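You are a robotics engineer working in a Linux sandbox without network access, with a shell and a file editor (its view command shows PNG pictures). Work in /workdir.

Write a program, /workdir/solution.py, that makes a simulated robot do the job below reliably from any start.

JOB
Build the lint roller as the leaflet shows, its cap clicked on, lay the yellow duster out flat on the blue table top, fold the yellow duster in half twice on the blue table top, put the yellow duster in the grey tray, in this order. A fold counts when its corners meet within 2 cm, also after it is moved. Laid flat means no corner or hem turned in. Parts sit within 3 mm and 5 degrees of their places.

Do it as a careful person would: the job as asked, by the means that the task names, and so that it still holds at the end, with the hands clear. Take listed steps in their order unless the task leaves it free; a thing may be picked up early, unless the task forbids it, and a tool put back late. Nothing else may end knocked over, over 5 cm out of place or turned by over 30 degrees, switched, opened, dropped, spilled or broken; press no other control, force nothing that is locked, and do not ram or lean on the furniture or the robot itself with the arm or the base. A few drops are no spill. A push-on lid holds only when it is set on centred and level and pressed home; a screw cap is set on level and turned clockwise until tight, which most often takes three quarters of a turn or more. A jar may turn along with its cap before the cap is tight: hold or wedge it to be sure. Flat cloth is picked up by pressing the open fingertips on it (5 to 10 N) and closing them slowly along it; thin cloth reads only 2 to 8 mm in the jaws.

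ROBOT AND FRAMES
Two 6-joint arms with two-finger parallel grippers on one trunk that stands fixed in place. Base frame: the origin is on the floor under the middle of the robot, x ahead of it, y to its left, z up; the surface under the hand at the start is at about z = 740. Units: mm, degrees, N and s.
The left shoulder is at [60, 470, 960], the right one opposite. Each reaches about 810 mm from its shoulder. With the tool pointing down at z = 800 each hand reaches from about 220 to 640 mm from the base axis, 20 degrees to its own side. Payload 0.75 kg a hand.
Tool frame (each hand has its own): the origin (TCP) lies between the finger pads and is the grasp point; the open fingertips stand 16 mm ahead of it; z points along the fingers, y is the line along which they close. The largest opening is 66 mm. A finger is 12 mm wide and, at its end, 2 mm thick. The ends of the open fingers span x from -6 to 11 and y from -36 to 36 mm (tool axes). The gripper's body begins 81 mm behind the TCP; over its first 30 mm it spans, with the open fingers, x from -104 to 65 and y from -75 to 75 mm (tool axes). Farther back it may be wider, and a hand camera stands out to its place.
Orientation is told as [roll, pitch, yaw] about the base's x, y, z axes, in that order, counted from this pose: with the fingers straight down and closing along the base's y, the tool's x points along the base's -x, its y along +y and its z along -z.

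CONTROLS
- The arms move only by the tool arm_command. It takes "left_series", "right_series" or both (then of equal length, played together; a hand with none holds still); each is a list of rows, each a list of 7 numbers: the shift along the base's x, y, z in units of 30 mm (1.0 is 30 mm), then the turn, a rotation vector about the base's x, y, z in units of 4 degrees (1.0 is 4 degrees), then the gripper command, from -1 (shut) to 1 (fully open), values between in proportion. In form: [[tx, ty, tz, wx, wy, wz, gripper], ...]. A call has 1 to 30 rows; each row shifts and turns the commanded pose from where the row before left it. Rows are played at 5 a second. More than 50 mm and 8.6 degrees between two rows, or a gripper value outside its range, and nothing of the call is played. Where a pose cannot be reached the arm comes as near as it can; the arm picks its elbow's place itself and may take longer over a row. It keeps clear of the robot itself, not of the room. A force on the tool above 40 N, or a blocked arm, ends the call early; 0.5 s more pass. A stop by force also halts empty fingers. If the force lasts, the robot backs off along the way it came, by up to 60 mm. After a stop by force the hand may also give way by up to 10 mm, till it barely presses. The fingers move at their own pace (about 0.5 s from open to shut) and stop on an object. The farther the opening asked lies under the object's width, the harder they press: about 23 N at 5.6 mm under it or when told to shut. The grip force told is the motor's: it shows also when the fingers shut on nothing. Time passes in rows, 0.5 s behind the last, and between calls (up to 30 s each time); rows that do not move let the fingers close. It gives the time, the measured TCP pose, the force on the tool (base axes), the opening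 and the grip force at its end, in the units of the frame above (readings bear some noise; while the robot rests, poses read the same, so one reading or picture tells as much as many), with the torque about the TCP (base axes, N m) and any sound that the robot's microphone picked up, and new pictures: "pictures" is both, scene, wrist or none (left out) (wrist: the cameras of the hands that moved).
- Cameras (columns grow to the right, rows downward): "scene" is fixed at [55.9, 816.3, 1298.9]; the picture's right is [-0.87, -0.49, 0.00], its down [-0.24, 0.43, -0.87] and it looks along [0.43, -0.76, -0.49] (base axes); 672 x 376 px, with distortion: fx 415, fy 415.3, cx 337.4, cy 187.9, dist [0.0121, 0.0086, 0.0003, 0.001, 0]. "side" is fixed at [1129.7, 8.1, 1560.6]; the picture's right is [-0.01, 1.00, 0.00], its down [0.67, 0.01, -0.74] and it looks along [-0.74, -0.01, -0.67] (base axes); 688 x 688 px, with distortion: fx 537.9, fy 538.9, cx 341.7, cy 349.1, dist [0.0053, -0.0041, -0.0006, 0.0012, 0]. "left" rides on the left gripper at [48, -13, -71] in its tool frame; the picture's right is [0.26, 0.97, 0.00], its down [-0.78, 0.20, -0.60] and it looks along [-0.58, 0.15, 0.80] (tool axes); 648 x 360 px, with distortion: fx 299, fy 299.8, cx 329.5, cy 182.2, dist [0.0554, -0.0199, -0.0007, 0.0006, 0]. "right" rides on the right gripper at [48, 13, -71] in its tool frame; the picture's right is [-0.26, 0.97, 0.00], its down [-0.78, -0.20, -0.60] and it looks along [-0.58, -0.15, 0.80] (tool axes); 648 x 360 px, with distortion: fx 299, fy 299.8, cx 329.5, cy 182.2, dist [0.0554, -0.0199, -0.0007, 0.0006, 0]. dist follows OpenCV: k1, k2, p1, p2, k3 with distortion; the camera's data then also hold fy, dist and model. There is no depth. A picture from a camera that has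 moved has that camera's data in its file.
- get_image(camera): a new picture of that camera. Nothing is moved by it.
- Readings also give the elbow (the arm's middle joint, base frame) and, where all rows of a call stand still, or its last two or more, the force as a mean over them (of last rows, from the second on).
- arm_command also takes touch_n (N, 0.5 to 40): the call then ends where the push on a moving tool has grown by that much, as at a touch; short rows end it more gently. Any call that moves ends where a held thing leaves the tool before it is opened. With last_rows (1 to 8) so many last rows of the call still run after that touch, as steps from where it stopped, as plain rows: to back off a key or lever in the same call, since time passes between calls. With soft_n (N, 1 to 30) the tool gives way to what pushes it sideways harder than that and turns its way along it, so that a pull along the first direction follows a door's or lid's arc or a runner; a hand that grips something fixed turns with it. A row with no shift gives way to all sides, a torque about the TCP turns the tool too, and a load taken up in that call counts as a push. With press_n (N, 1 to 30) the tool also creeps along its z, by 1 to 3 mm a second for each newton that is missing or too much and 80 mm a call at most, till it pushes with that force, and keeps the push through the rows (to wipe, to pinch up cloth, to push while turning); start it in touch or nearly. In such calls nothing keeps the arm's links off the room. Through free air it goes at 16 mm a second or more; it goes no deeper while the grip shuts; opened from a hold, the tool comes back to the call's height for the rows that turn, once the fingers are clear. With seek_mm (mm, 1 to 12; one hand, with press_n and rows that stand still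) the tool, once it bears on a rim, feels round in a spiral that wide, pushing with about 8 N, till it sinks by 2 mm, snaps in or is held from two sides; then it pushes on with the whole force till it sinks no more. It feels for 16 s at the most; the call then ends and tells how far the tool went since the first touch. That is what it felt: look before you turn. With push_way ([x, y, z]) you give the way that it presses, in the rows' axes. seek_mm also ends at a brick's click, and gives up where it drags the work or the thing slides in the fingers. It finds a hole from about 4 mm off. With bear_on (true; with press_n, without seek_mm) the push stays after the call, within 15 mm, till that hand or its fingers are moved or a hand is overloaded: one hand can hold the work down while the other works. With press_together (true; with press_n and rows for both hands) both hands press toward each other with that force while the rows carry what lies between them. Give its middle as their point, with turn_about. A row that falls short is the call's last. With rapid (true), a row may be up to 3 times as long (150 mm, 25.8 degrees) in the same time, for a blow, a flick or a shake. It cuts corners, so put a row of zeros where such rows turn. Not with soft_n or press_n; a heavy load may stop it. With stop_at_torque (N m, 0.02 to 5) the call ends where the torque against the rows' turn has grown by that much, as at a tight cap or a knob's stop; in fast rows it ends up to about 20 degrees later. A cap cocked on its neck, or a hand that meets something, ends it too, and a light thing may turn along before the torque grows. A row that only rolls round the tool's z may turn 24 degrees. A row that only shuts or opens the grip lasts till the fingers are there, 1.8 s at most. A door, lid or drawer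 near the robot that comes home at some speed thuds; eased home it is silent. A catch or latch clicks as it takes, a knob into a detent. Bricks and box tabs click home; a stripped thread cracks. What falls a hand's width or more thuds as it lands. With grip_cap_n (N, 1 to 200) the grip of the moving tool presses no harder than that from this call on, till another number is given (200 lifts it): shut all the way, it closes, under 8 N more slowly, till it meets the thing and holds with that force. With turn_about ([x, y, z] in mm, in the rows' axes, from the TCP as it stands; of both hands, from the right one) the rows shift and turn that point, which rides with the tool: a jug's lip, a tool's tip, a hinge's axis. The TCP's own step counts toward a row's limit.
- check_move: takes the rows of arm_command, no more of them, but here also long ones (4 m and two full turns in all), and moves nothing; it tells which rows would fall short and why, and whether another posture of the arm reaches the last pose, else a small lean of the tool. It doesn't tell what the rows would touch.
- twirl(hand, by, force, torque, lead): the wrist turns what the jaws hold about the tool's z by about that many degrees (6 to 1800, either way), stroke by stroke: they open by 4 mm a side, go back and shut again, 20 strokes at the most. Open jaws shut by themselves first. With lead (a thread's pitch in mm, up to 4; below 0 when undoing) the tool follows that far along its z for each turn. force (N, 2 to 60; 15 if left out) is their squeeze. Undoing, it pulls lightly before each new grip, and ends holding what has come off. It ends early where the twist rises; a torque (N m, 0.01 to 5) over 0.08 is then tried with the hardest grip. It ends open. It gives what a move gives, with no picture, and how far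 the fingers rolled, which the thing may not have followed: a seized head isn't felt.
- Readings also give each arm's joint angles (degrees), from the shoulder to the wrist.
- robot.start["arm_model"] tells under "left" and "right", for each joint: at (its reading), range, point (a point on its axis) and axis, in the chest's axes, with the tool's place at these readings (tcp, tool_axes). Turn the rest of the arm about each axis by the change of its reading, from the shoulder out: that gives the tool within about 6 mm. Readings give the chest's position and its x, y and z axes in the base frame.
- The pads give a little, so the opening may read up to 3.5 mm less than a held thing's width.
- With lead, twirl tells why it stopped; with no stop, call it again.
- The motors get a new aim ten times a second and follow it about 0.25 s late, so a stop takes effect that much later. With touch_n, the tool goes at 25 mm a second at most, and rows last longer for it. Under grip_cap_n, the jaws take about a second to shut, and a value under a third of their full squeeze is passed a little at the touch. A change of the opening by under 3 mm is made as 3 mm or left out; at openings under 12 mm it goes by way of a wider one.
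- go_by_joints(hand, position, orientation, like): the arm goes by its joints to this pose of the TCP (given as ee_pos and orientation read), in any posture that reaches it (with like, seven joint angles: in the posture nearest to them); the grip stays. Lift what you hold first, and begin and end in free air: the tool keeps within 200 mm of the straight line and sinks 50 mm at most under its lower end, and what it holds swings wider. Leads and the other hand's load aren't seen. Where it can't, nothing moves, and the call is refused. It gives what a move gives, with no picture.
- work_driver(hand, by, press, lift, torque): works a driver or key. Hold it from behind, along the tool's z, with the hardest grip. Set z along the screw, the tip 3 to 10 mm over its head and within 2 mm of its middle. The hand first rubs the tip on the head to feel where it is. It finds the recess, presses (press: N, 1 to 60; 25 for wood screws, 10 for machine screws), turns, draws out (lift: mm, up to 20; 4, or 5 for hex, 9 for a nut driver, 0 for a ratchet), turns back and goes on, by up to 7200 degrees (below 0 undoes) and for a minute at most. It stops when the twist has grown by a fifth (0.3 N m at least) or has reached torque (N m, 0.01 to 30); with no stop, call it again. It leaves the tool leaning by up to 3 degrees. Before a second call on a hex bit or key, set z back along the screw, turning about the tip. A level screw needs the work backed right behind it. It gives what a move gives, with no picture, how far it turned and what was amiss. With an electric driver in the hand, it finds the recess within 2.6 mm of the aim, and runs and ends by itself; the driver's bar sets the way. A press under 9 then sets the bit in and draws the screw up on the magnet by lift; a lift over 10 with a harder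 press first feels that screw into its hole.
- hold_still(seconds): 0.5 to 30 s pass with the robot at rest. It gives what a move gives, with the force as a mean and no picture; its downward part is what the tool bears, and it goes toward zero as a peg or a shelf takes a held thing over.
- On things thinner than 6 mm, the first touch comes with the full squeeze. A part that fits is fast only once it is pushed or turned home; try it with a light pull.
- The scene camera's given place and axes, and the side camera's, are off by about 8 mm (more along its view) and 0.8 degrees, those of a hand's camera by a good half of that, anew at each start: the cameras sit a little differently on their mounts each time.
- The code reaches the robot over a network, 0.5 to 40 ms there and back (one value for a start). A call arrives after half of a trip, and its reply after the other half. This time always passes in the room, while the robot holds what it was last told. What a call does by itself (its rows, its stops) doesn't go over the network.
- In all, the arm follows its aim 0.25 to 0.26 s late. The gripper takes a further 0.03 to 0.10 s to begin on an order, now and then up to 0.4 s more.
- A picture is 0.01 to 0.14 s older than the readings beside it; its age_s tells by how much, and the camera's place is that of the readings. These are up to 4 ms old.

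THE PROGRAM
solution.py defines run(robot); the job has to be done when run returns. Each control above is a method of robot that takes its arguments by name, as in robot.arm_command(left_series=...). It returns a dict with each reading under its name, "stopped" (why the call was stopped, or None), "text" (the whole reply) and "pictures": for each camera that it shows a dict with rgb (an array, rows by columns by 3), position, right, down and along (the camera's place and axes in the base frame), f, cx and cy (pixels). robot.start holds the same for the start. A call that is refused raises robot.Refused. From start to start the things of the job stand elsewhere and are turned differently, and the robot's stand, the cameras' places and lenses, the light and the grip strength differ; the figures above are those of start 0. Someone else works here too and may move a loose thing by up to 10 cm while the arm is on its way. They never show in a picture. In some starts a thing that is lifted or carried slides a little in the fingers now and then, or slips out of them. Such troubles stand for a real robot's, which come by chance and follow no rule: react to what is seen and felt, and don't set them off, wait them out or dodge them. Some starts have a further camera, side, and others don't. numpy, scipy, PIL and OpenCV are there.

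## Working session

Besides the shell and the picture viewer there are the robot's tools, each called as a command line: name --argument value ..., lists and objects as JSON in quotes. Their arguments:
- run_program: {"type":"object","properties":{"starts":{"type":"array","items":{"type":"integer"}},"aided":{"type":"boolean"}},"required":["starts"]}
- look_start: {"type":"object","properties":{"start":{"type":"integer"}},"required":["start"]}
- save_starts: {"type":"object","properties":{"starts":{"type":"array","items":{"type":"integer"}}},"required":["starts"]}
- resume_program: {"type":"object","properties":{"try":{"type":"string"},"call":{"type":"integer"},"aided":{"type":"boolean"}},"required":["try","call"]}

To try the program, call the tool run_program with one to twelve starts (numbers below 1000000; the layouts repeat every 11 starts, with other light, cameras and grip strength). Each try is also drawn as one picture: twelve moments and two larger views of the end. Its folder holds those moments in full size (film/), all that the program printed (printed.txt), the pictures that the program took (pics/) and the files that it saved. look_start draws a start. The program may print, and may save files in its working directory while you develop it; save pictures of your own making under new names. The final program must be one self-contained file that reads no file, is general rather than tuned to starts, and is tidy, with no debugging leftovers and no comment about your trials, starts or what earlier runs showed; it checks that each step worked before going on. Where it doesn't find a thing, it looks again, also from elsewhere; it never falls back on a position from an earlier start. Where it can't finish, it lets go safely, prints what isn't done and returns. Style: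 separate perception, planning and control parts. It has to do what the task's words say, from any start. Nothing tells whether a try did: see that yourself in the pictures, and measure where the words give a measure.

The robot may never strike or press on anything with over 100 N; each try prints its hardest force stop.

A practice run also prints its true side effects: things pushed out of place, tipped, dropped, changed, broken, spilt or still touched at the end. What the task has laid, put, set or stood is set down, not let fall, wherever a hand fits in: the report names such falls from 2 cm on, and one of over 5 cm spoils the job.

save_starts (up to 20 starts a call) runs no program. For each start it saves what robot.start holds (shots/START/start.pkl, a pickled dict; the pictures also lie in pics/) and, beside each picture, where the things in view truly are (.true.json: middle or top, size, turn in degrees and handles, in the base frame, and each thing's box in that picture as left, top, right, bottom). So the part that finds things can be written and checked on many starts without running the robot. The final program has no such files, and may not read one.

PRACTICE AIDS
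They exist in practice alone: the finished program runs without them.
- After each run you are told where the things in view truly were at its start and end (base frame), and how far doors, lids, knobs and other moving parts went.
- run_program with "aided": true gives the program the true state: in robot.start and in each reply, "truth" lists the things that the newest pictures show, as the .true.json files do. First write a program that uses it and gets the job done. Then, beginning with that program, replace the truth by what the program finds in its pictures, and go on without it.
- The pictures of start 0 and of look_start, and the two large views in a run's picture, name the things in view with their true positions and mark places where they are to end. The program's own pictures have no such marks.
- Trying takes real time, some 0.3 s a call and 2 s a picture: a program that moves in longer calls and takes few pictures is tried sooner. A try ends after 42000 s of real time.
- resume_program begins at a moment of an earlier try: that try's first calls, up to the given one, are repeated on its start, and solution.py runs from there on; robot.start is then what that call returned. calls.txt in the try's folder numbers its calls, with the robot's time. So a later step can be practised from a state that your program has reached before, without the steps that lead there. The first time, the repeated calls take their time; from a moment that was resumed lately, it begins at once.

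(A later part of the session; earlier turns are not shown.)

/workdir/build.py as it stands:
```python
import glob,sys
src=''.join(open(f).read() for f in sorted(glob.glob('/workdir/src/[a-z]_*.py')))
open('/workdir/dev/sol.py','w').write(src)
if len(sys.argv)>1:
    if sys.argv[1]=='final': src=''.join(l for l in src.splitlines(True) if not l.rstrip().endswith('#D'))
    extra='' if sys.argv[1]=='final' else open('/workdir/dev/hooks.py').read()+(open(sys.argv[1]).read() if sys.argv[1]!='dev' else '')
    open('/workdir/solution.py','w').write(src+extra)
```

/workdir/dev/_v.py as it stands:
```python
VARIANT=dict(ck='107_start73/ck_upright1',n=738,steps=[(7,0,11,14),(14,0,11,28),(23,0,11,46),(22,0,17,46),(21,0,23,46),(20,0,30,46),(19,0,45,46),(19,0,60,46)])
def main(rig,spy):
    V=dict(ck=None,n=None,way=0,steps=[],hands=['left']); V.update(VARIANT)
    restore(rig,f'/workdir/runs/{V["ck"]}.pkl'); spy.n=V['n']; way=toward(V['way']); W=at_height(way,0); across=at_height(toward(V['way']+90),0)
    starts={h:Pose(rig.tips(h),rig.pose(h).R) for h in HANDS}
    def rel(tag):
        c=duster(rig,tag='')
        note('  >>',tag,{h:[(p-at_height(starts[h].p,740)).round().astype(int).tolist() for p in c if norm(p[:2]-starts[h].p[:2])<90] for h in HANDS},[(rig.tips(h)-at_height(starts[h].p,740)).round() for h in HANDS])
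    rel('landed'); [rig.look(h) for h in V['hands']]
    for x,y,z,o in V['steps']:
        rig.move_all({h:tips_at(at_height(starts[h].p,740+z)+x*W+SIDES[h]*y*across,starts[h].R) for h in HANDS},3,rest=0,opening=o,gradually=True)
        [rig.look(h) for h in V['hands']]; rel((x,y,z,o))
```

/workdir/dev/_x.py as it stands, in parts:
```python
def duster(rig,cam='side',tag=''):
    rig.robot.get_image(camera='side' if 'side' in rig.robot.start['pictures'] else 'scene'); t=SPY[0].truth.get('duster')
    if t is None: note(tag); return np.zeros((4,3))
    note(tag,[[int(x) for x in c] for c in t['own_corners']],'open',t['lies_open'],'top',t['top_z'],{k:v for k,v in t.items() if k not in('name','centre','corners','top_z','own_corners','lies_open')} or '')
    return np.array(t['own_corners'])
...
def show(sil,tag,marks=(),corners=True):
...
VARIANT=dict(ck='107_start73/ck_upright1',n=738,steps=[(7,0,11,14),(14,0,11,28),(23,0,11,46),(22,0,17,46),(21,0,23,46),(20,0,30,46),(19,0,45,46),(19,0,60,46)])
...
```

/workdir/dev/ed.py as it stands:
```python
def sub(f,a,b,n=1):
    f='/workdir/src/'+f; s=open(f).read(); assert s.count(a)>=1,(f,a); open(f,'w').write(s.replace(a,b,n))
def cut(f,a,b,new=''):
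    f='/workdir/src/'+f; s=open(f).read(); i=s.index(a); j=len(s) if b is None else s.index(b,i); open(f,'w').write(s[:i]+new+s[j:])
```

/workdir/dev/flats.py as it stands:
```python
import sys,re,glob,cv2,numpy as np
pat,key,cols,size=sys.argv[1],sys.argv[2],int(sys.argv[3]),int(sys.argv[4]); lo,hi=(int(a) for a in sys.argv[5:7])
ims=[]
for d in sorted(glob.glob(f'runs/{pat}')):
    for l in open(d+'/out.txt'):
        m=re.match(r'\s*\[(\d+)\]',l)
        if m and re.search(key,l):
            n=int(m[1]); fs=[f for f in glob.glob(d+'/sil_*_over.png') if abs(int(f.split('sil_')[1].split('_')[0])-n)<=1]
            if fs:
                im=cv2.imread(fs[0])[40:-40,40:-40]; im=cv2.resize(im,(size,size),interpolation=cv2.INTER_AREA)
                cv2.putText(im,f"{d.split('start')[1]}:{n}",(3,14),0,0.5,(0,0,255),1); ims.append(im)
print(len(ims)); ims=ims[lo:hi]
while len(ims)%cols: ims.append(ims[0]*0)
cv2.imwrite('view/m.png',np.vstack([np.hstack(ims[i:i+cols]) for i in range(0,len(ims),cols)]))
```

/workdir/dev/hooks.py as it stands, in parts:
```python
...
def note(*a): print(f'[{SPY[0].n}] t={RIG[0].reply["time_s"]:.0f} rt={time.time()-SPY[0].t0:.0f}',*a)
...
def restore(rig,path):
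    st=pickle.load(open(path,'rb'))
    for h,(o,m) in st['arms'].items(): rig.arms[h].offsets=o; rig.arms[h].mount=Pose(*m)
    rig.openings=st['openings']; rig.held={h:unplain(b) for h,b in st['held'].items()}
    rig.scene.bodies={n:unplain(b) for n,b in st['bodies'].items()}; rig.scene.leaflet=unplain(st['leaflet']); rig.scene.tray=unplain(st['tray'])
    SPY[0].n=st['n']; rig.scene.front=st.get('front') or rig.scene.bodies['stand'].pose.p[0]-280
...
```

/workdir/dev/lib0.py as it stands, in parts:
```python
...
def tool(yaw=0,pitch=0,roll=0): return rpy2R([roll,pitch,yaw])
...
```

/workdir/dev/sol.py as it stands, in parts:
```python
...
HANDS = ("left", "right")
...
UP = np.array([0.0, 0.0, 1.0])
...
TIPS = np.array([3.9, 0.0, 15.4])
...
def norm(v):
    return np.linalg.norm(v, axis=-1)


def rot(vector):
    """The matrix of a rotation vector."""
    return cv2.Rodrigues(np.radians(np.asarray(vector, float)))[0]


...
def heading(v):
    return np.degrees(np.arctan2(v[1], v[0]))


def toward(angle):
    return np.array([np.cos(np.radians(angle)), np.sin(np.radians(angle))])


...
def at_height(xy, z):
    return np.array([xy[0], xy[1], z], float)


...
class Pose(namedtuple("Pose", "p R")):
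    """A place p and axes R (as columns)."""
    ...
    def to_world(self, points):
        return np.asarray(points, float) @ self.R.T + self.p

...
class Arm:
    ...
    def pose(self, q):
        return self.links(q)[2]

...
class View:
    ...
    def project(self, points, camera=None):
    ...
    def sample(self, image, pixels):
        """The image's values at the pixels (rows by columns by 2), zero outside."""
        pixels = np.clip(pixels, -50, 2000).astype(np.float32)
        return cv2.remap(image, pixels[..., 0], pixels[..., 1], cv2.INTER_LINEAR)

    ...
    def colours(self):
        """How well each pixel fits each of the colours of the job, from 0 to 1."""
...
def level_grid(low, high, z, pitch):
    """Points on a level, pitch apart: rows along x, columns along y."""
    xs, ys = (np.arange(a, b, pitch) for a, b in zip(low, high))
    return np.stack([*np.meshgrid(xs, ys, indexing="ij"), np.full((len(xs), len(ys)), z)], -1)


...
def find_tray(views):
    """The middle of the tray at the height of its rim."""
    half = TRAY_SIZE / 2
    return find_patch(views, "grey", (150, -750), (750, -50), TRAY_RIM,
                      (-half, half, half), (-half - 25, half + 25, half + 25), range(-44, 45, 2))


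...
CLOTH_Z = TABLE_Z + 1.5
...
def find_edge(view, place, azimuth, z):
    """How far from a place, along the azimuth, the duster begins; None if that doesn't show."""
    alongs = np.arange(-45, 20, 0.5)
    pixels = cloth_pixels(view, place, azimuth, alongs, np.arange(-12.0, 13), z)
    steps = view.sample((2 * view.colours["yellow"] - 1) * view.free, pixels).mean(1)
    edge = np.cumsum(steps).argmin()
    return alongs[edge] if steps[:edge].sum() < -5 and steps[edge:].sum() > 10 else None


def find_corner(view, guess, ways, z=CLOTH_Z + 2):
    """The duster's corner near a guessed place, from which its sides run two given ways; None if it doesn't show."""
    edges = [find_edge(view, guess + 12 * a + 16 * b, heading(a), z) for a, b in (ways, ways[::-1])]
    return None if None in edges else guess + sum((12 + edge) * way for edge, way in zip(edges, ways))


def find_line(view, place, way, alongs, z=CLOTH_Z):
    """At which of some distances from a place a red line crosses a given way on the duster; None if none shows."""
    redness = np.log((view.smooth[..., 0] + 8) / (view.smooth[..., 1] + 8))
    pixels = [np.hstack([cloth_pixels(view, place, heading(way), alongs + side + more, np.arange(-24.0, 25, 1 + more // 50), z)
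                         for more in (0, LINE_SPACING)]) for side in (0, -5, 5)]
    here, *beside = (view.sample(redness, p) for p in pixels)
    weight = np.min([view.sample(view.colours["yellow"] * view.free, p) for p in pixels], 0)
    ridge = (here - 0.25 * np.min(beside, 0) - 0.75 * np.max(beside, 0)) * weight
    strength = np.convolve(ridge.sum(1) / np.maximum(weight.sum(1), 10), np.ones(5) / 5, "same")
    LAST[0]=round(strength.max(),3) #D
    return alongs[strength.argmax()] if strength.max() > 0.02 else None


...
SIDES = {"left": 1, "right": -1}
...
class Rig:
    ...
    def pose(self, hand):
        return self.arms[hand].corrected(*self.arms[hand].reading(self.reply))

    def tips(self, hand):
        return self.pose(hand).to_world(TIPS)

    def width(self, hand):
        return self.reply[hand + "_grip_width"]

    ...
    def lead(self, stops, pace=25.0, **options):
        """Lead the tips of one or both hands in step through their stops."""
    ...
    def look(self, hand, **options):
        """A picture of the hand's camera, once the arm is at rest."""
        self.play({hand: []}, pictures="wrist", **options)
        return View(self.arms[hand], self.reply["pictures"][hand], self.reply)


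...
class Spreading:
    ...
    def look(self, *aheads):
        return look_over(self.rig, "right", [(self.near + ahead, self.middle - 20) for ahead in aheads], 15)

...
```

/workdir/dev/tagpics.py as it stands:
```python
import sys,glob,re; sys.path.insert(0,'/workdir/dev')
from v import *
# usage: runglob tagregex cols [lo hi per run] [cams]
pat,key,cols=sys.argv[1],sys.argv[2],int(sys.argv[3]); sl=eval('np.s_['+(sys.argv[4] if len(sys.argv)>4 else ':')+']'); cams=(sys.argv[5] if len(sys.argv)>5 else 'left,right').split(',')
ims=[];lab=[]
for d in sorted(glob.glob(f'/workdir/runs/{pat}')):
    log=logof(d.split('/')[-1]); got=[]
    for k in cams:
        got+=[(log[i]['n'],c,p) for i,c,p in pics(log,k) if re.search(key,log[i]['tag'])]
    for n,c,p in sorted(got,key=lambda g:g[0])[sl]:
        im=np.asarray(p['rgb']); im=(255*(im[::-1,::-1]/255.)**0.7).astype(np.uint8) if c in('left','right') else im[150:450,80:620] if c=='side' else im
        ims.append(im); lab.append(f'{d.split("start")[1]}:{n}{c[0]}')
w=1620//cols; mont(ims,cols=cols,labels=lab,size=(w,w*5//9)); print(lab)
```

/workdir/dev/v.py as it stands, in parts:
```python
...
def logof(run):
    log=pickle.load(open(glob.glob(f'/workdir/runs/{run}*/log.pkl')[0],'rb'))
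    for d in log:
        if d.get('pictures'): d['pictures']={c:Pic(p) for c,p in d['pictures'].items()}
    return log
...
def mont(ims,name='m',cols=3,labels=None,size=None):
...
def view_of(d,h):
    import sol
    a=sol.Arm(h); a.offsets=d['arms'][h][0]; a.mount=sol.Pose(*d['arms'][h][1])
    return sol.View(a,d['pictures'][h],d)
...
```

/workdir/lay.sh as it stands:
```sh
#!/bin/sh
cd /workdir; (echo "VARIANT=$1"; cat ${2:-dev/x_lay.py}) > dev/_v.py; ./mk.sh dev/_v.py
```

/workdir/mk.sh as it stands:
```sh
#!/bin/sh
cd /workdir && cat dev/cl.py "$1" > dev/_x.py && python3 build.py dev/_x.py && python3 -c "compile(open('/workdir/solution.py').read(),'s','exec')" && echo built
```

View /workdir/view/m.png

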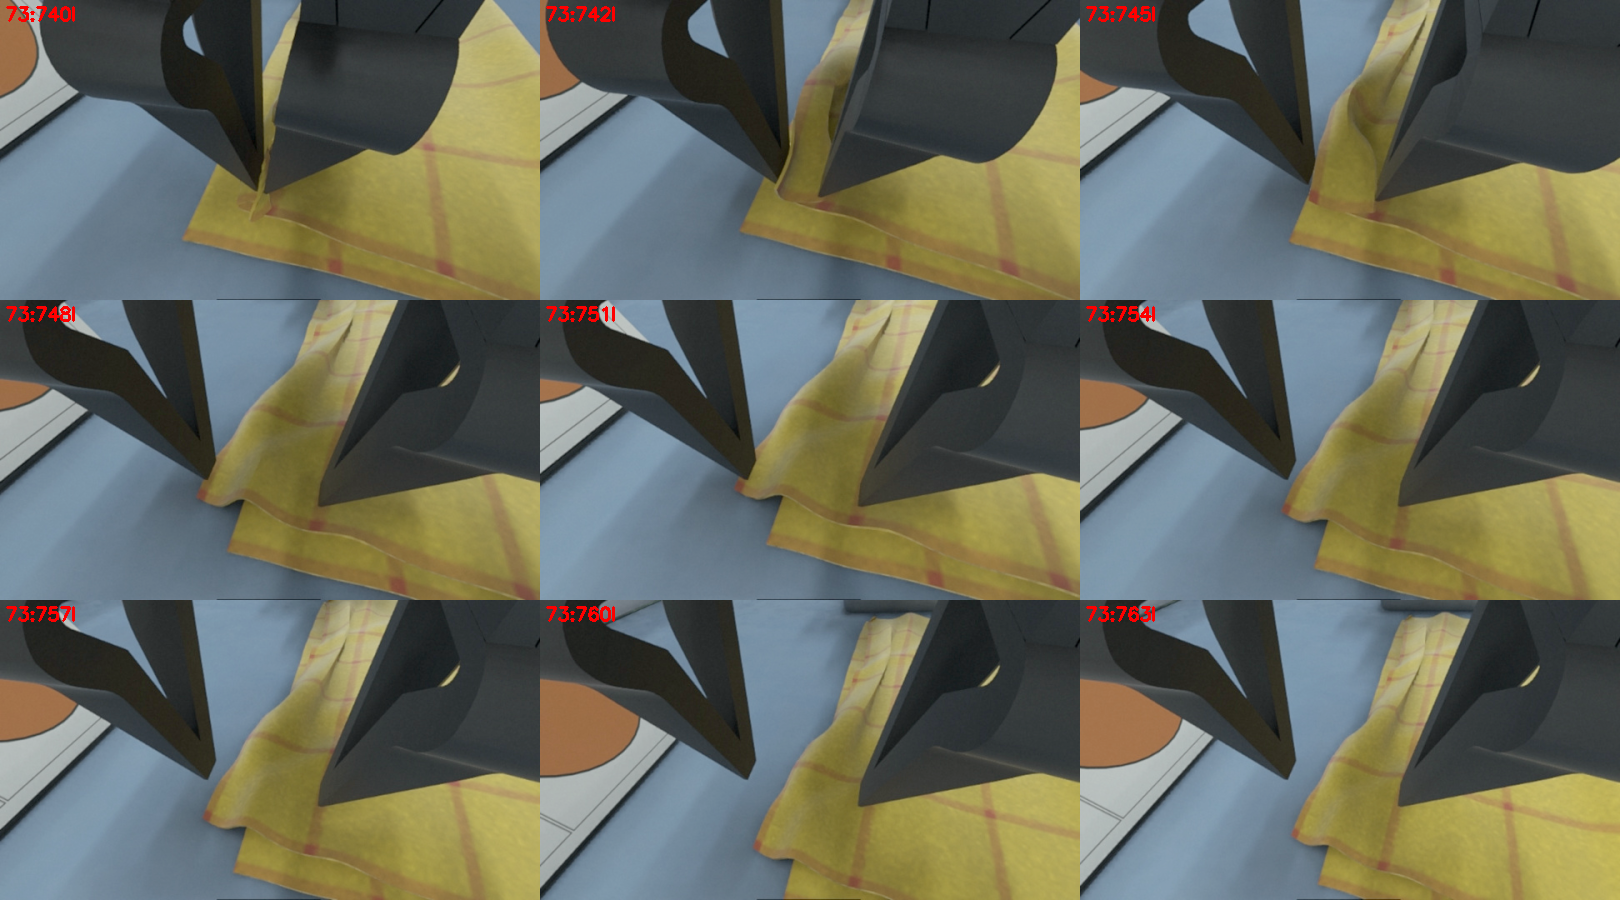

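```bash
cd /workdir; python3 dev/tagpics.py '107_start73' 'fold/(take_edge|lay_on)' 3 '0:7' left;  grep -aE '^\[(71[0-9]|72[0-3])\]' runs/107_start73/out.txt | cut -c1-220
```

```text
['73:703l', '73:711l', '73:720l', '73:724l', '73:727l', '73:730l', '73:733l']
[710] t=961 rt=2316 level left 1.6:-35 1.0:47 1.4:6
[711] t=962 rt=2319   corner left [271.1  18. ] (0, 0) [273.1  14. ] [273.1  14. ]
[712] t=962 rt=2320 pressed [278.7   1.2 743.7] [[270, 15, 741], [304, -317, 748], [592, -331, 741], [579, 24, 741]] open 0.87 top 769.0 
[714] t=967 rt=2339   gathered [2.5] [array([295.6,   2. , 743.7])]
[721] t=972 rt=2359 shut [292.9   3.  747.3] [[289, 13, 748], [304, -317, 747], [592, -331, 741], [579, 24, 741]] open 0.84 top 765.0 
[721] t=972 rt=2359   =FLAP left [27.5 12.9] seen 25 0.195 w 2.3 h 7 moved [18. -0.] rel [[-4.0, -10.0, 1.0]]
[722] t=978 rt=2381 checkpoint upright1
[722] t=978 rt=2381 Line(centre=array([ 299.2, -154.4]), angle=np.float32(90.249825), span=np.float64(314.55791068670976)) {'left': array([24.8, 12.9]), 'right': array([26.8, 18.5])} 110
[723] t=978 rt=2382 upright [[271, 11, 861], [272, -318, 860], [474, -328, 742], [471, 25, 741]] open 0.61 top 871.0 
```

View /workdir/view/m.png

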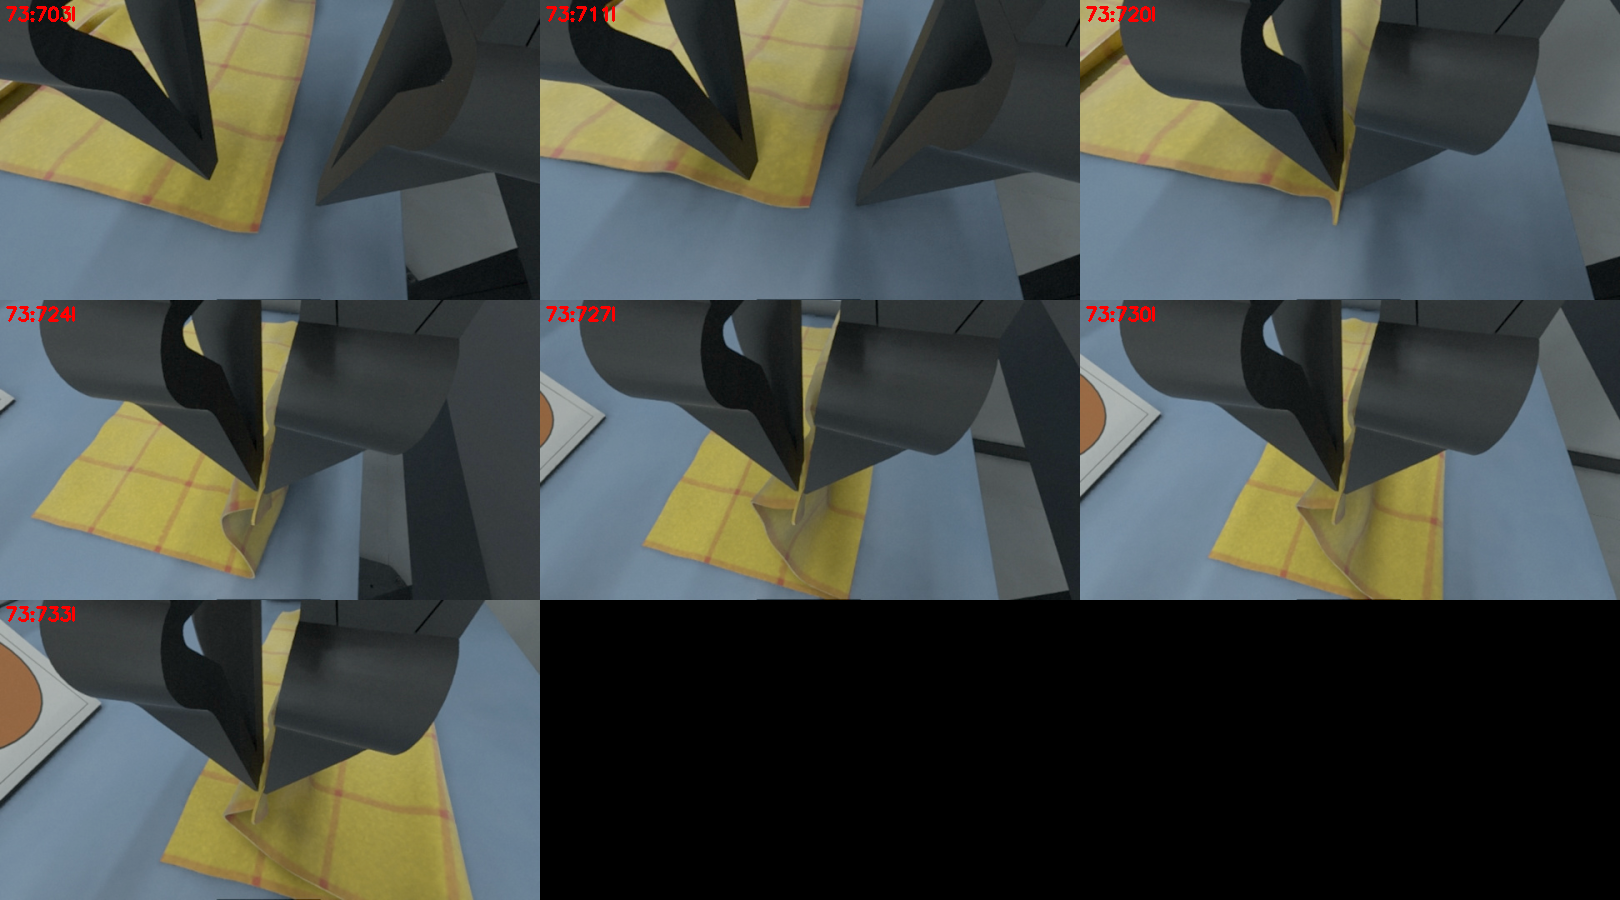

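```bash
cd /workdir; sed -i 's/^w=1620/if len(sys.argv)>6: x0,y0,x1,y1=eval(sys.argv[6]); ims=[i[y0:y1,x0:x1] for i in ims]; w=1620\/\/cols; mont(ims,cols=cols,labels=lab,size=(w,w*(y1-y0)\/\/(x1-x0))); sys.exit()\nw=1620/' dev/tagpics.py; python3 dev/tagpics.py '107_start*' 'see_far' 4 '6:8' left,right 100,150,550,360
```

```text
(no output)
```

View /workdir/view/m.png

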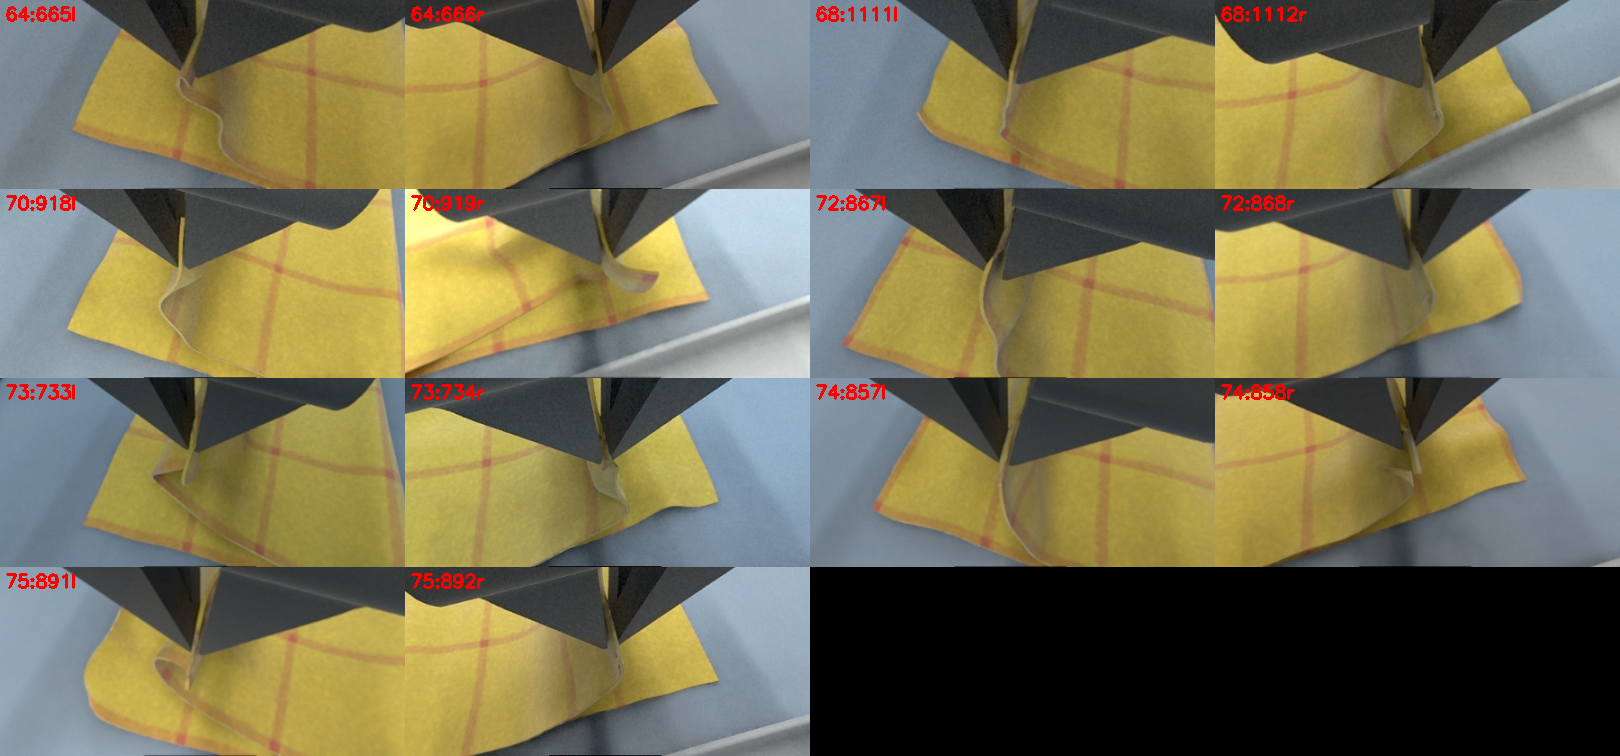

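```bash
cd /workdir; cat > dev/x_r3.py <<'E'
def main(rig,spy):
    V=dict(ck='107_start73/ck_upright1',n=738,way=0,steps=[],hands=['left']); V.update(VARIANT)
    restore(rig,f'/workdir/runs/{V["ck"]}.pkl'); spy.n=V['n']; way=toward(V['way']); W=at_height(way,0); across=at_height(toward(V['way']+90),0)
    starts={h:Pose(rig.tips(h),rig.pose(h).R) for h in HANDS}
    for st in V['steps']:
        x,z=st[:2]; o=dict(y=0,roll=0,yaw=0,lean=0,look=1,pace=12,grip=None,truth=0); o.update(st[2] if len(st)>2 else {})
        kw={} if o['grip'] is None else dict(opening=o['grip'],gradually=True)
        rig.lead({h:[Pose(at_height(starts[h].p,740+z)+x*W+SIDES[h]*o['y']*across,rot(o['roll']*across)@rot(SIDES[h]*o['yaw']*UP)@rot(-SIDES[h]*o['lean']*W)@starts[h].R)] for h in HANDS},o['pace'],rest=0,**kw)
        if o['look']: [rig.look(h) for h in V['hands']]; note('>>',st,[rig.width(h) for h in HANDS])
        if o['truth']: c=duster(rig); note('  >>',{h:[(p-at_height(starts[h].p,740)).round().astype(int).tolist() for p in c if norm(p[:2]-starts[h].p[:2])<90] for h in HANDS})
E
cat > dev/r.sh <<'E'
#!/bin/sh
cd /workdir; R=$(ls runs | tail -1); grep -aE "${3:->>|Error|stop}" runs/$R/out.txt | sed -E 's/array//g; s/ t=[0-9]+ rt=[0-9]+//' | cut -c1-220; python3 dev/tagpics.py $R "${4:-main}" ${1:-4} : left,right ${2:-100,150,550,360}; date
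E
chmod +x dev/r.sh
./lay.sh "dict(steps=[(-33,64),(-69,104,dict(look=0)),(-175,122),(-175,122,dict(y=-20)),(-175,122),(-175,122,dict(y=-10,roll=35)),(-175,122),(-175,122,dict(y=-10,yaw=25)),(-175,122,dict(y=-10,yaw=-25)),(-175,122),(-175,122,dict(lean=25)),(-175,122),(-175,165),(-175,165,dict(y=4)),(-175,122),(-69,104,dict(look=0)),(-33,64)])" dev/x_r3.py
```

```text
built
```

resume_program --try "107_start73" --call 738 --aided true

```text
start 73: the program ran to its end; ended at 1032 s after 32 calls; force stops 0; side effects: lr duster is still touched; picture: runs/110_start73/film.png
truly, at the start (base frame, mm): roller drum middle [394.0, 209.0, 784.0], turned 146.0 degrees; bearing ring middle [357.0, 27.0, 746.0], turned -159.0 degrees; fresh lint roll middle [316.0, 329.0, 790.0], turned -138.0 degrees; roller cover middle [491.0, 236.0, 802.0], turned -123.0 degrees; roller end cap middle [293.0, 104.0, 749.0], turned -70.0 degrees; yellow duster middle [516.0, -216.0, 761.0], its own corners [[553.0, -104.0, 762.0], [509.0, -210.0, 741.0], [432.0, -316.0, 741.0], [584.0, -200.0, 750.0]], 18% lying open; blue table top top [560.0, -145.0, 740.0], turned -90.0 degrees; tray top [390.0, -490.0, 744.0], turned -90.0 degrees; lint roller handle middle [490.0, 125.0, 849.0], turned -90.0 degrees; leaflet middle [684.0, 126.0, 873.0], turned -88.0 degrees
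truly, at the end (base frame, mm): roller cover middle [489.0, 125.0, 903.0], turned -97.0 degrees; yellow duster middle [387.0, -159.0, 753.0], its own corners [[414.0, 4.0, 803.0], [416.0, -326.0, 804.0], [477.0, -330.0, 742.0], [467.0, 22.0, 741.0]], 48% lying open; tray top [390.0, -490.0, 744.0], turned -90.0 degrees; lint roller handle middle [490.0, 125.0, 849.0], turned -89.0 degrees; grey tray middle [390.0, -490.0, 755.0], turned -90.0 degrees; leaflet middle [684.0, 126.0, 873.0], turned -88.0 degrees
```

```bash
cd /workdir; dev/r.sh
```

```text
[740] >> (-33, 64) [2.3, 1.9]
[743] >> (-175, 122) [2.3, 1.9]
[745] >> (-175, 122, {'y': -20}) [2.3, 1.9]
[747] >> (-175, 122) [2.3, 1.9]
[749] >> (-175, 122, {'y': -10, 'roll': 35}) [1.9, 1.9]
[751] >> (-175, 122) [1.9, 1.9]
[753] >> (-175, 122, {'y': -10, 'yaw': 25}) [1.9, 1.9]
[755] >> (-175, 122, {'y': -10, 'yaw': -25}) [1.9, 1.7]
[757] >> (-175, 122) [1.9, 1.9]
[759] >> (-175, 122, {'lean': 25}) [1.9, 1.9]
[761] >> (-175, 122) [1.9, 1.9]
[763] >> (-175, 165) [1.9, 1.9]
[765] >> (-175, 165, {'y': 4}) [1.9, 1.9]
[767] >> (-175, 122) [1.9, 1.9]
[770] >> (-33, 64) [1.9, 1.9]
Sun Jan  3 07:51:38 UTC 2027
```

View /workdir/view/m.png

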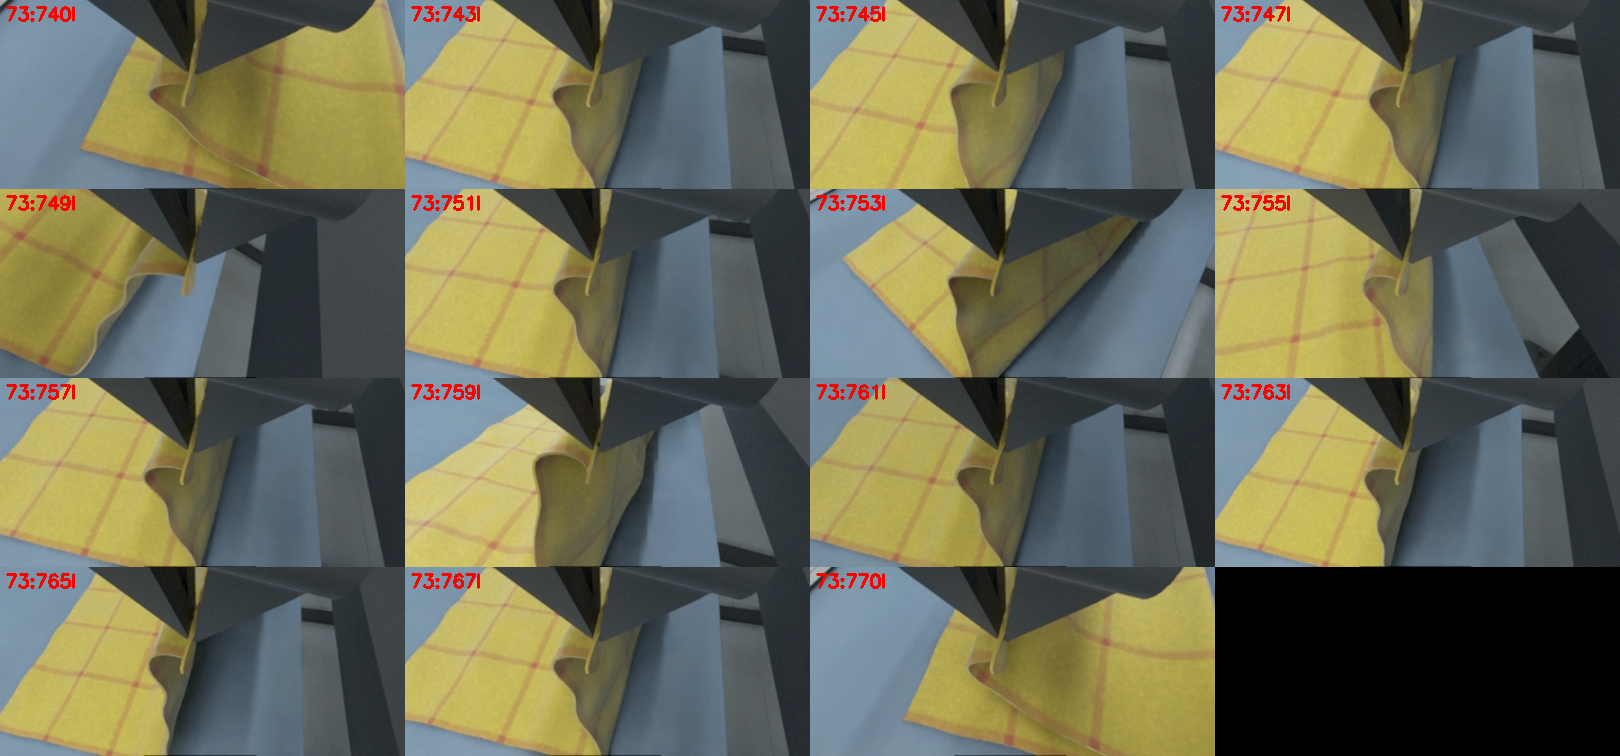

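```bash
cd /workdir; python3 dev/flats.py '107_*' 'FLAT\?' 6 270 0 18
```

```text
18
```

View /workdir/view/m.png

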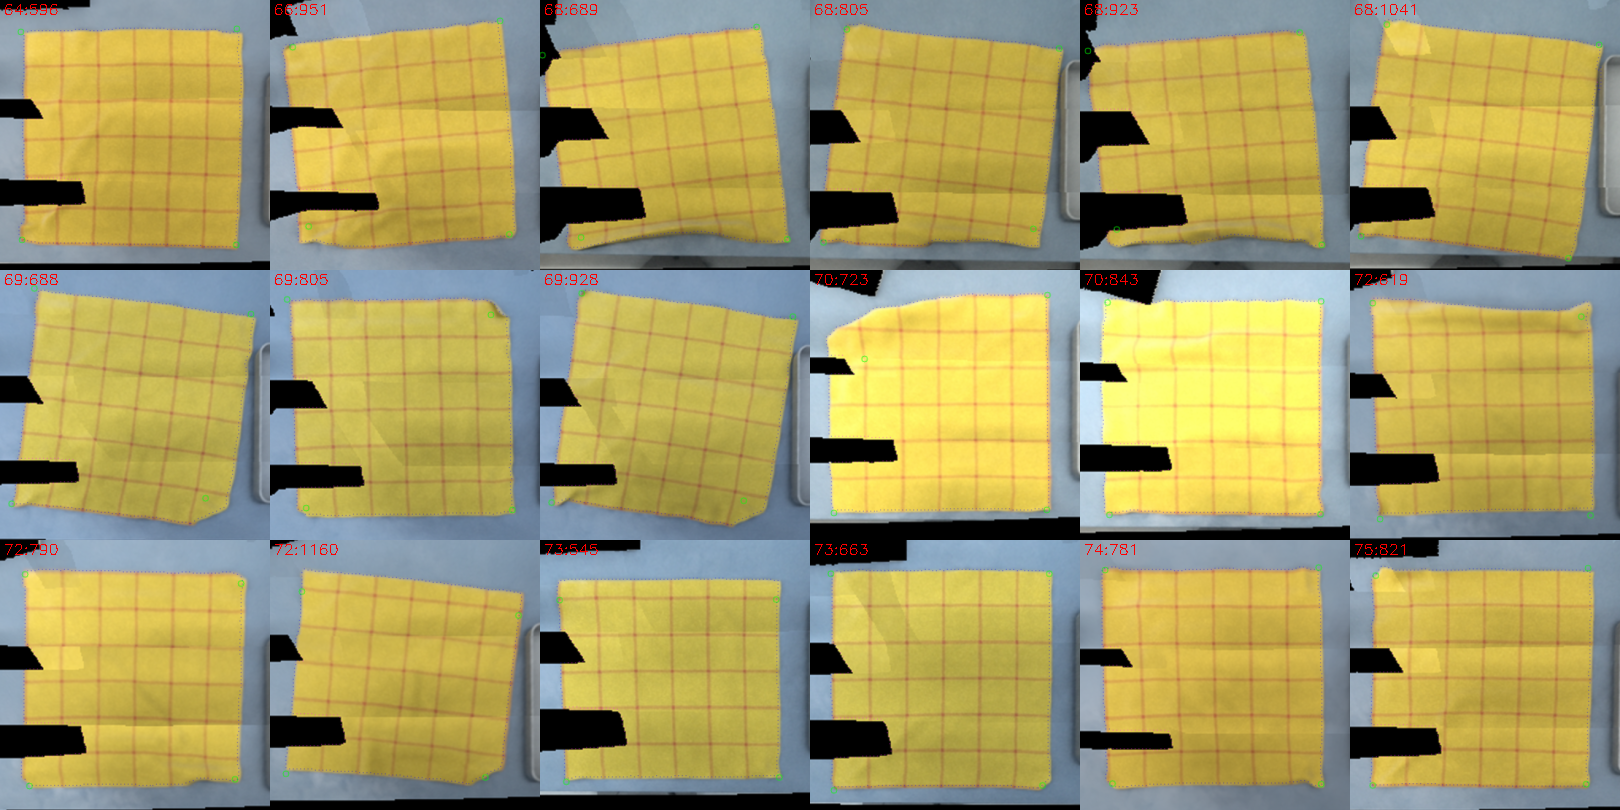

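```bash
cd /workdir; cat > /tmp/e.py <<'E'
import sys; sys.path.insert(0,'dev'); from ed import *
sub('d_cloth','''    steps = view.sample((2 * view.colours["yellow"] - 1) * view.free, pixels).mean(1)
''','''    yellow = view.colours["yellow"] * np.maximum(view.free, view.colours["lit"])
    steps = view.sample(yellow - (1 - yellow) * np.maximum(view.free, view.colours["table"]), pixels).mean(1)
''')
cut('d_cloth','def find_corner(','def find_line(','''def find_corner(view, guess, ways, z=CLOTH_Z + 2):
    """The duster's corner near a guessed place, from which its sides run two given ways; None if it doesn't show."""
    def fit(start):
        edges = [find_edge(view, start + 12 * a + 16 * b, heading(a), z) for a, b in (ways, ways[::-1])]
        return None if None in edges else start + sum((12 + edge) * way for edge, way in zip(edges, ways))

    for shift in sorted(product((0, 22, -22), repeat=2), key=norm):
        corner = fit(guess + np.array(shift) @ ways)
        if corner is not None:
            better = fit(corner)
            return corner if better is None else better
    return None


''')
E
cat dev/ed.py; python3 /tmp/e.py; python3 build.py; cat > dev/t61.py <<'E'
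import sys; sys.path.insert(0,'/workdir/dev')
from v import *
import sol; from sol import *
sol.note=lambda *a:None; sol.LAST=[0]
for s in (64,68,70,72,73,74,75):
    log=logof(f'107_start{s}'); T=None; out={'left':[],'right':[]}
    for d in log:
        for t in d.get('truth',[]):
            if t['name']=='yellow duster': T=t
        if 'see_far' in d['tag']:
            h=list(d['pictures'])[0]; v=view_of(d,h); c=np.array(T['own_corners']); c=c[np.argsort(c[:,0])[2:]]; c=c[np.argsort(-c[:,1])]
            two=abs(c[0,1]-c[1,1])<100; m=(c[0,:2]-[0,170*(h=='right')]) if two else c[int(h=='right'),:2]
            r=find_corner(v,m+[15,-15],(toward(180),toward(-90*SIDES[h])))
            out[h].append('-' if r is None else ','.join(str(int(round(x))) for x in r-m))
    print(s,*[h+': '+' '.join(o) for h,o in out.items()],sep='\n   ')
log=logof('109'); ims=[]
for d in log:
    if d['n'] in (740,) :
        v=view_of(d,'left'); t=v.tool.to_world(TIPS)[:2]
        g=level_grid(t-[150,100],t+[70,60],CLOTH_Z+4,0.4); px=v.project(g)
        im=v.sample(v.smooth,px)*(0.45+0.55*v.sample(v.free.astype(np.float32),px)[...,None]); ims.append(np.ascontiguousarray(im.astype(np.uint8))[::-1,::-1])
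        print(find_line(v,t,toward(180),np.arange(-4,50,.5),CLOTH_Z+4),sol.LAST)
log=logof('107_start71'); V=[view_of(d,'right') for d in log if 'locate_tray' in d['tag'] and d.get('pictures')]
ims+= [cv2.resize(v.rgb[::-1,::-1],(400,550)) for v in V[:1]]+[cv2.resize((np.dstack([v.colours['grey'],v.colours['table'],v.free])*255).astype(np.uint8)[::-1,::-1],(400,550)) for v in V[:2]]
mont(ims,cols=4)
E
python3 dev/t61.py
```

```text
def sub(f,a,b,n=1):
    f='/workdir/src/'+f; s=open(f).read(); assert s.count(a)>=1,(f,a); open(f,'w').write(s.replace(a,b,n))
def cut(f,a,b,new=''):
    f='/workdir/src/'+f; s=open(f).read(); i=s.index(a); j=len(s) if b is None else s.index(b,i); open(f,'w').write(s[:i]+new+s[j:])
64
   left: 5,-5 4,-4 4,-4 4,-4 - - - -
   right: - - - - - 2,-10 - -
68
   left: 5,0 3,1 2,0 - - 0,-3 - -
   right: 6,-4 - - - - 4,-8 - -
70
   left: 4,1 2,1 2,2 2,1 8,0 8,-4 - -
   right: - - - - - 14,-4 14,-5 -
72
   left: 10,4 11,4 11,4 12,4 - - - -
   right: 8,-4 8,-4 8,-4 8,-4 - 19,-5 18,-6 -
73
   left: 5,-4 6,-4 6,-4 6,-3 - 9,-4 10,-4 -
   right: - - - 2,-3 - 19,-8 - -
74
   left: 6,2 3,1 2,1 2,1 5,-4 - - -
   right: - - - - - 6,-4 6,-4 5,-5
75
   left: 18,0 14,0 10,0 10,0 - - - -
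   right: - - - - - - - -
6.0 [np.float64(0.09)]Traceback (most recent call last):
  File "/tmp/e.py", line 2, in <module>
    sub('d_cloth','''    steps = view.sample((2 * view.colours["yellow"] - 1) * view.free, pixels).mean(1)
    ~~~^^^^^^^^^^^^^^^^^^^^^^^^^^^^^^^^^^^^^^^^^^^^^^^^^^^^^^^^^^^^^^^^^^^^^^^^^^^^^^^^^^^^^^^^^^^^^^^^^^^
    ''','''    yellow = view.colours["yellow"] * np.maximum(view.free, view.colours["lit"])
    ^^^^^^^^^^^^^^^^^^^^^^^^^^^^^^^^^^^^^^^^^^^^^^^^^^^^^^^^^^^^^^^^^^^^^^^^^^^^^^^^^^^^^^^
        steps = view.sample(yellow - (1 - yellow) * np.maximum(view.free, view.colours["table"]), pixels).mean(1)
        ^^^^^^^^^^^^^^^^^^^^^^^^^^^^^^^^^^^^^^^^^^^^^^^^^^^^^^^^^^^^^^^^^^^^^^^^^^^^^^^^^^^^^^^^^^^^^^^^^^^^^^^^^
    ''')
    ^^^^
  File "/workdir/dev/ed.py", line 2, in sub
    f='/workdir/src/'+f; s=open(f).read(); assert s.count(a)>=1,(f,a); open(f,'w').write(s.replace(a,b,n))
                           ~~~~^^^
FileNotFoundError: [Errno 2] No such file or directory: '/workdir/src/d_cloth'
```

View /workdir/view/m.png

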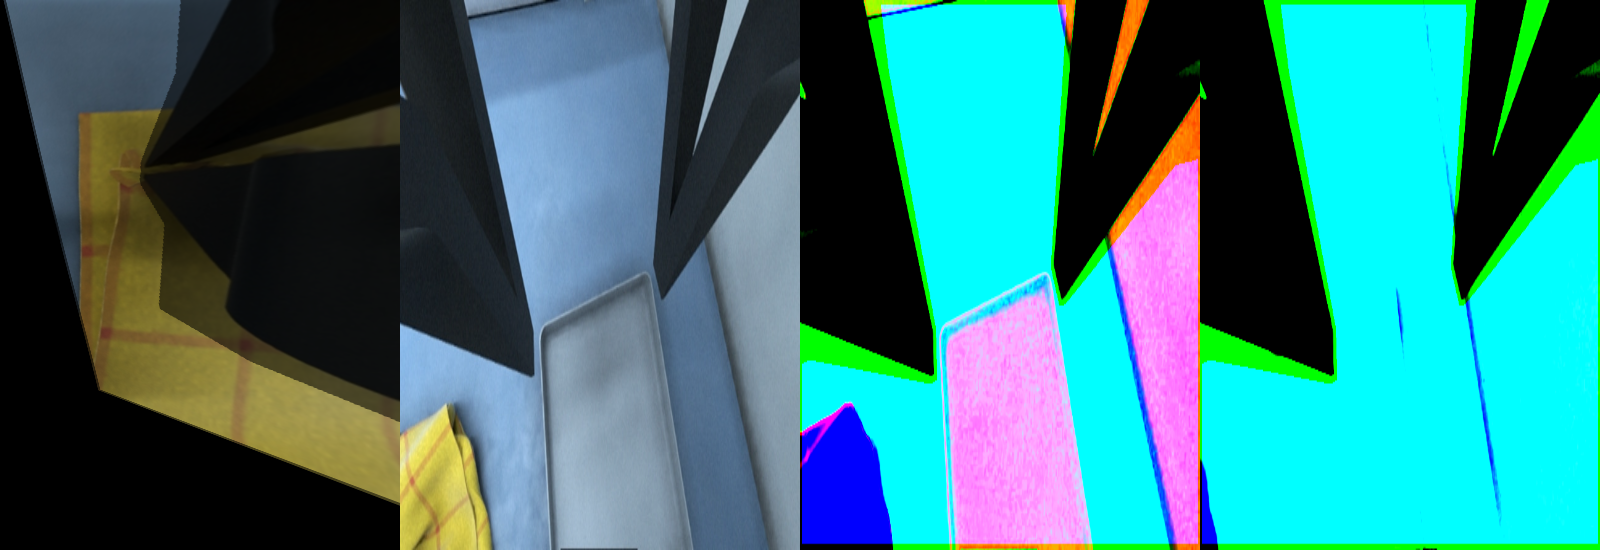

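```bash
cd /workdir; sed -i "s#f='/workdir/src/'+f;#f='/workdir/src/'+f+'.py'*(f[-3:]!='.py');#" dev/ed.py; cat >> /tmp/e.py <<'E'
sub('b_vision','''            if table.sum() > 2000:
''','''            if table.sum() > 2000:
                # Under a blue cast, grey things look bluish too, but less so than the table.
                table &= cool > np.percentile(cool[table], 88) - 0.16
''')
E
python3 /tmp/e.py; python3 build.py; cat >> dev/t61.py <<'E'
print(find_tray(V[:3]),find_tray(V))
for s in range(64,76):
    log=logof(f'107_start{s}'); V=[view_of(d,'right') for d in log if 'locate_tray' in d['tag'] and d.get('pictures')][:3]; t=find_tray(V); ds=[]
    for d in log[:350]:
        for h in d.get('pictures',{}):
            if h in HANDS and 'arms' in d and d['n']%3==0:
                v=view_of(d,h); r,g,b=np.moveaxis(np.log(v.smooth+8),2,0); c=b-r; m=v.free&(c>.15)&(b>g+.05)&((r+g+b)/3>3.9)
                if m.sum()>2000: ds.append(np.median(c[m&(c>np.percentile(c[m],88)-.16)])-np.median(c[m]))
    print(s,t and t.p,len(ds),(np.sort(ds)[-6:]*100).round())
E
python3 dev/t61.py
```

```text
64
   left: 4,-4 4,-4 4,-4 4,-4 1,-4 3,-4 3,-4 -
   right: -4,-6 -6,-6 -4,-6 -4,-6 - 2,-10 0,-10 0,-11
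68
   left: 5,5 3,6 2,7 1,7 - 1,-3 0,-2 -
   right: 6,-5 6,0 5,0 5,3 - 4,-8 4,-8 3,-9
70
   left: 6,2 4,2 4,2 3,2 8,3 7,3 8,4 7,4
   right: 3,-2 4,-2 4,-2 4,-1 - 14,-4 13,-6 12,-7
72
   left: 8,4 10,4 10,4 10,4 - 20,3 20,3 20,17
   right: 14,-6 13,-6 13,-6 13,-6 - 20,-5 18,-6 18,-6
73
   left: 4,-4 5,-4 4,-3 4,-2 8,-4 8,-4 9,-4 8,-3
   right: 2,-3 2,-3 3,-3 3,-2 - 19,-8 19,-8 19,-8
74
   left: 6,2 4,2 2,2 2,2 4,0 3,0 3,0 -
   right: 2,-1 -1,-2 -1,-1 -1,0 - 6,-5 6,-5 6,-6
75
   left: 16,-2 13,1 11,3 10,2 - 6,-5 6,-5 5,-6
   right: -4,-6 -2,-6 -4,-6 -3,-6 - -2,-10 -2,-10 -3,-11
6.0 [np.float64(0.09)]
Pose(p=array([ 342., -338.,  770.]), R=array([[1., 0., 0.],
       [0., 1., 0.],
       [0., 0., 1.]])) Pose(p=array([ 342., -342.,  770.]), R=array([[1., 0., 0.],
       [0., 1., 0.],
       [0., 0., 1.]]))
64 [ 378. -442.  770.] 27 [0. 0. 0. 0. 2. 2.]
65 [ 394. -382.  770.] 26 [0. 0. 0. 1. 1. 1.]
66 [ 386. -386.  770.] 24 [0. 0. 0. 0. 0. 0.]
67 [ 434. -338.  770.] 25 [0. 0. 0. 0. 0. 1.]
68 [ 438. -390.  770.] 22 [0. 0. 0. 0. 0. 1.]
69 [ 382. -394.  770.] 26 [ 2.  2.  2.  2.  3. 23.]
70 [ 394. -338.  770.] 27 [0. 0. 0. 0. 0. 0.]
71 [ 342. -338.  770.] 26 [20. 20. 20. 23. 23. 23.]
72 [ 346. -390.  770.] 26 [0. 0. 1. 1. 1. 1.]
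73 [ 390. -490.  770.] 24 [44. 45. 45. 45. 45. 45.]
74 [ 386. -438.  770.] 26 [0. 0. 0. 0. 0. 0.]
75 [ 382. -442.  770.] 28 [ 0.  0. 44. 47. 48. 48.]
```

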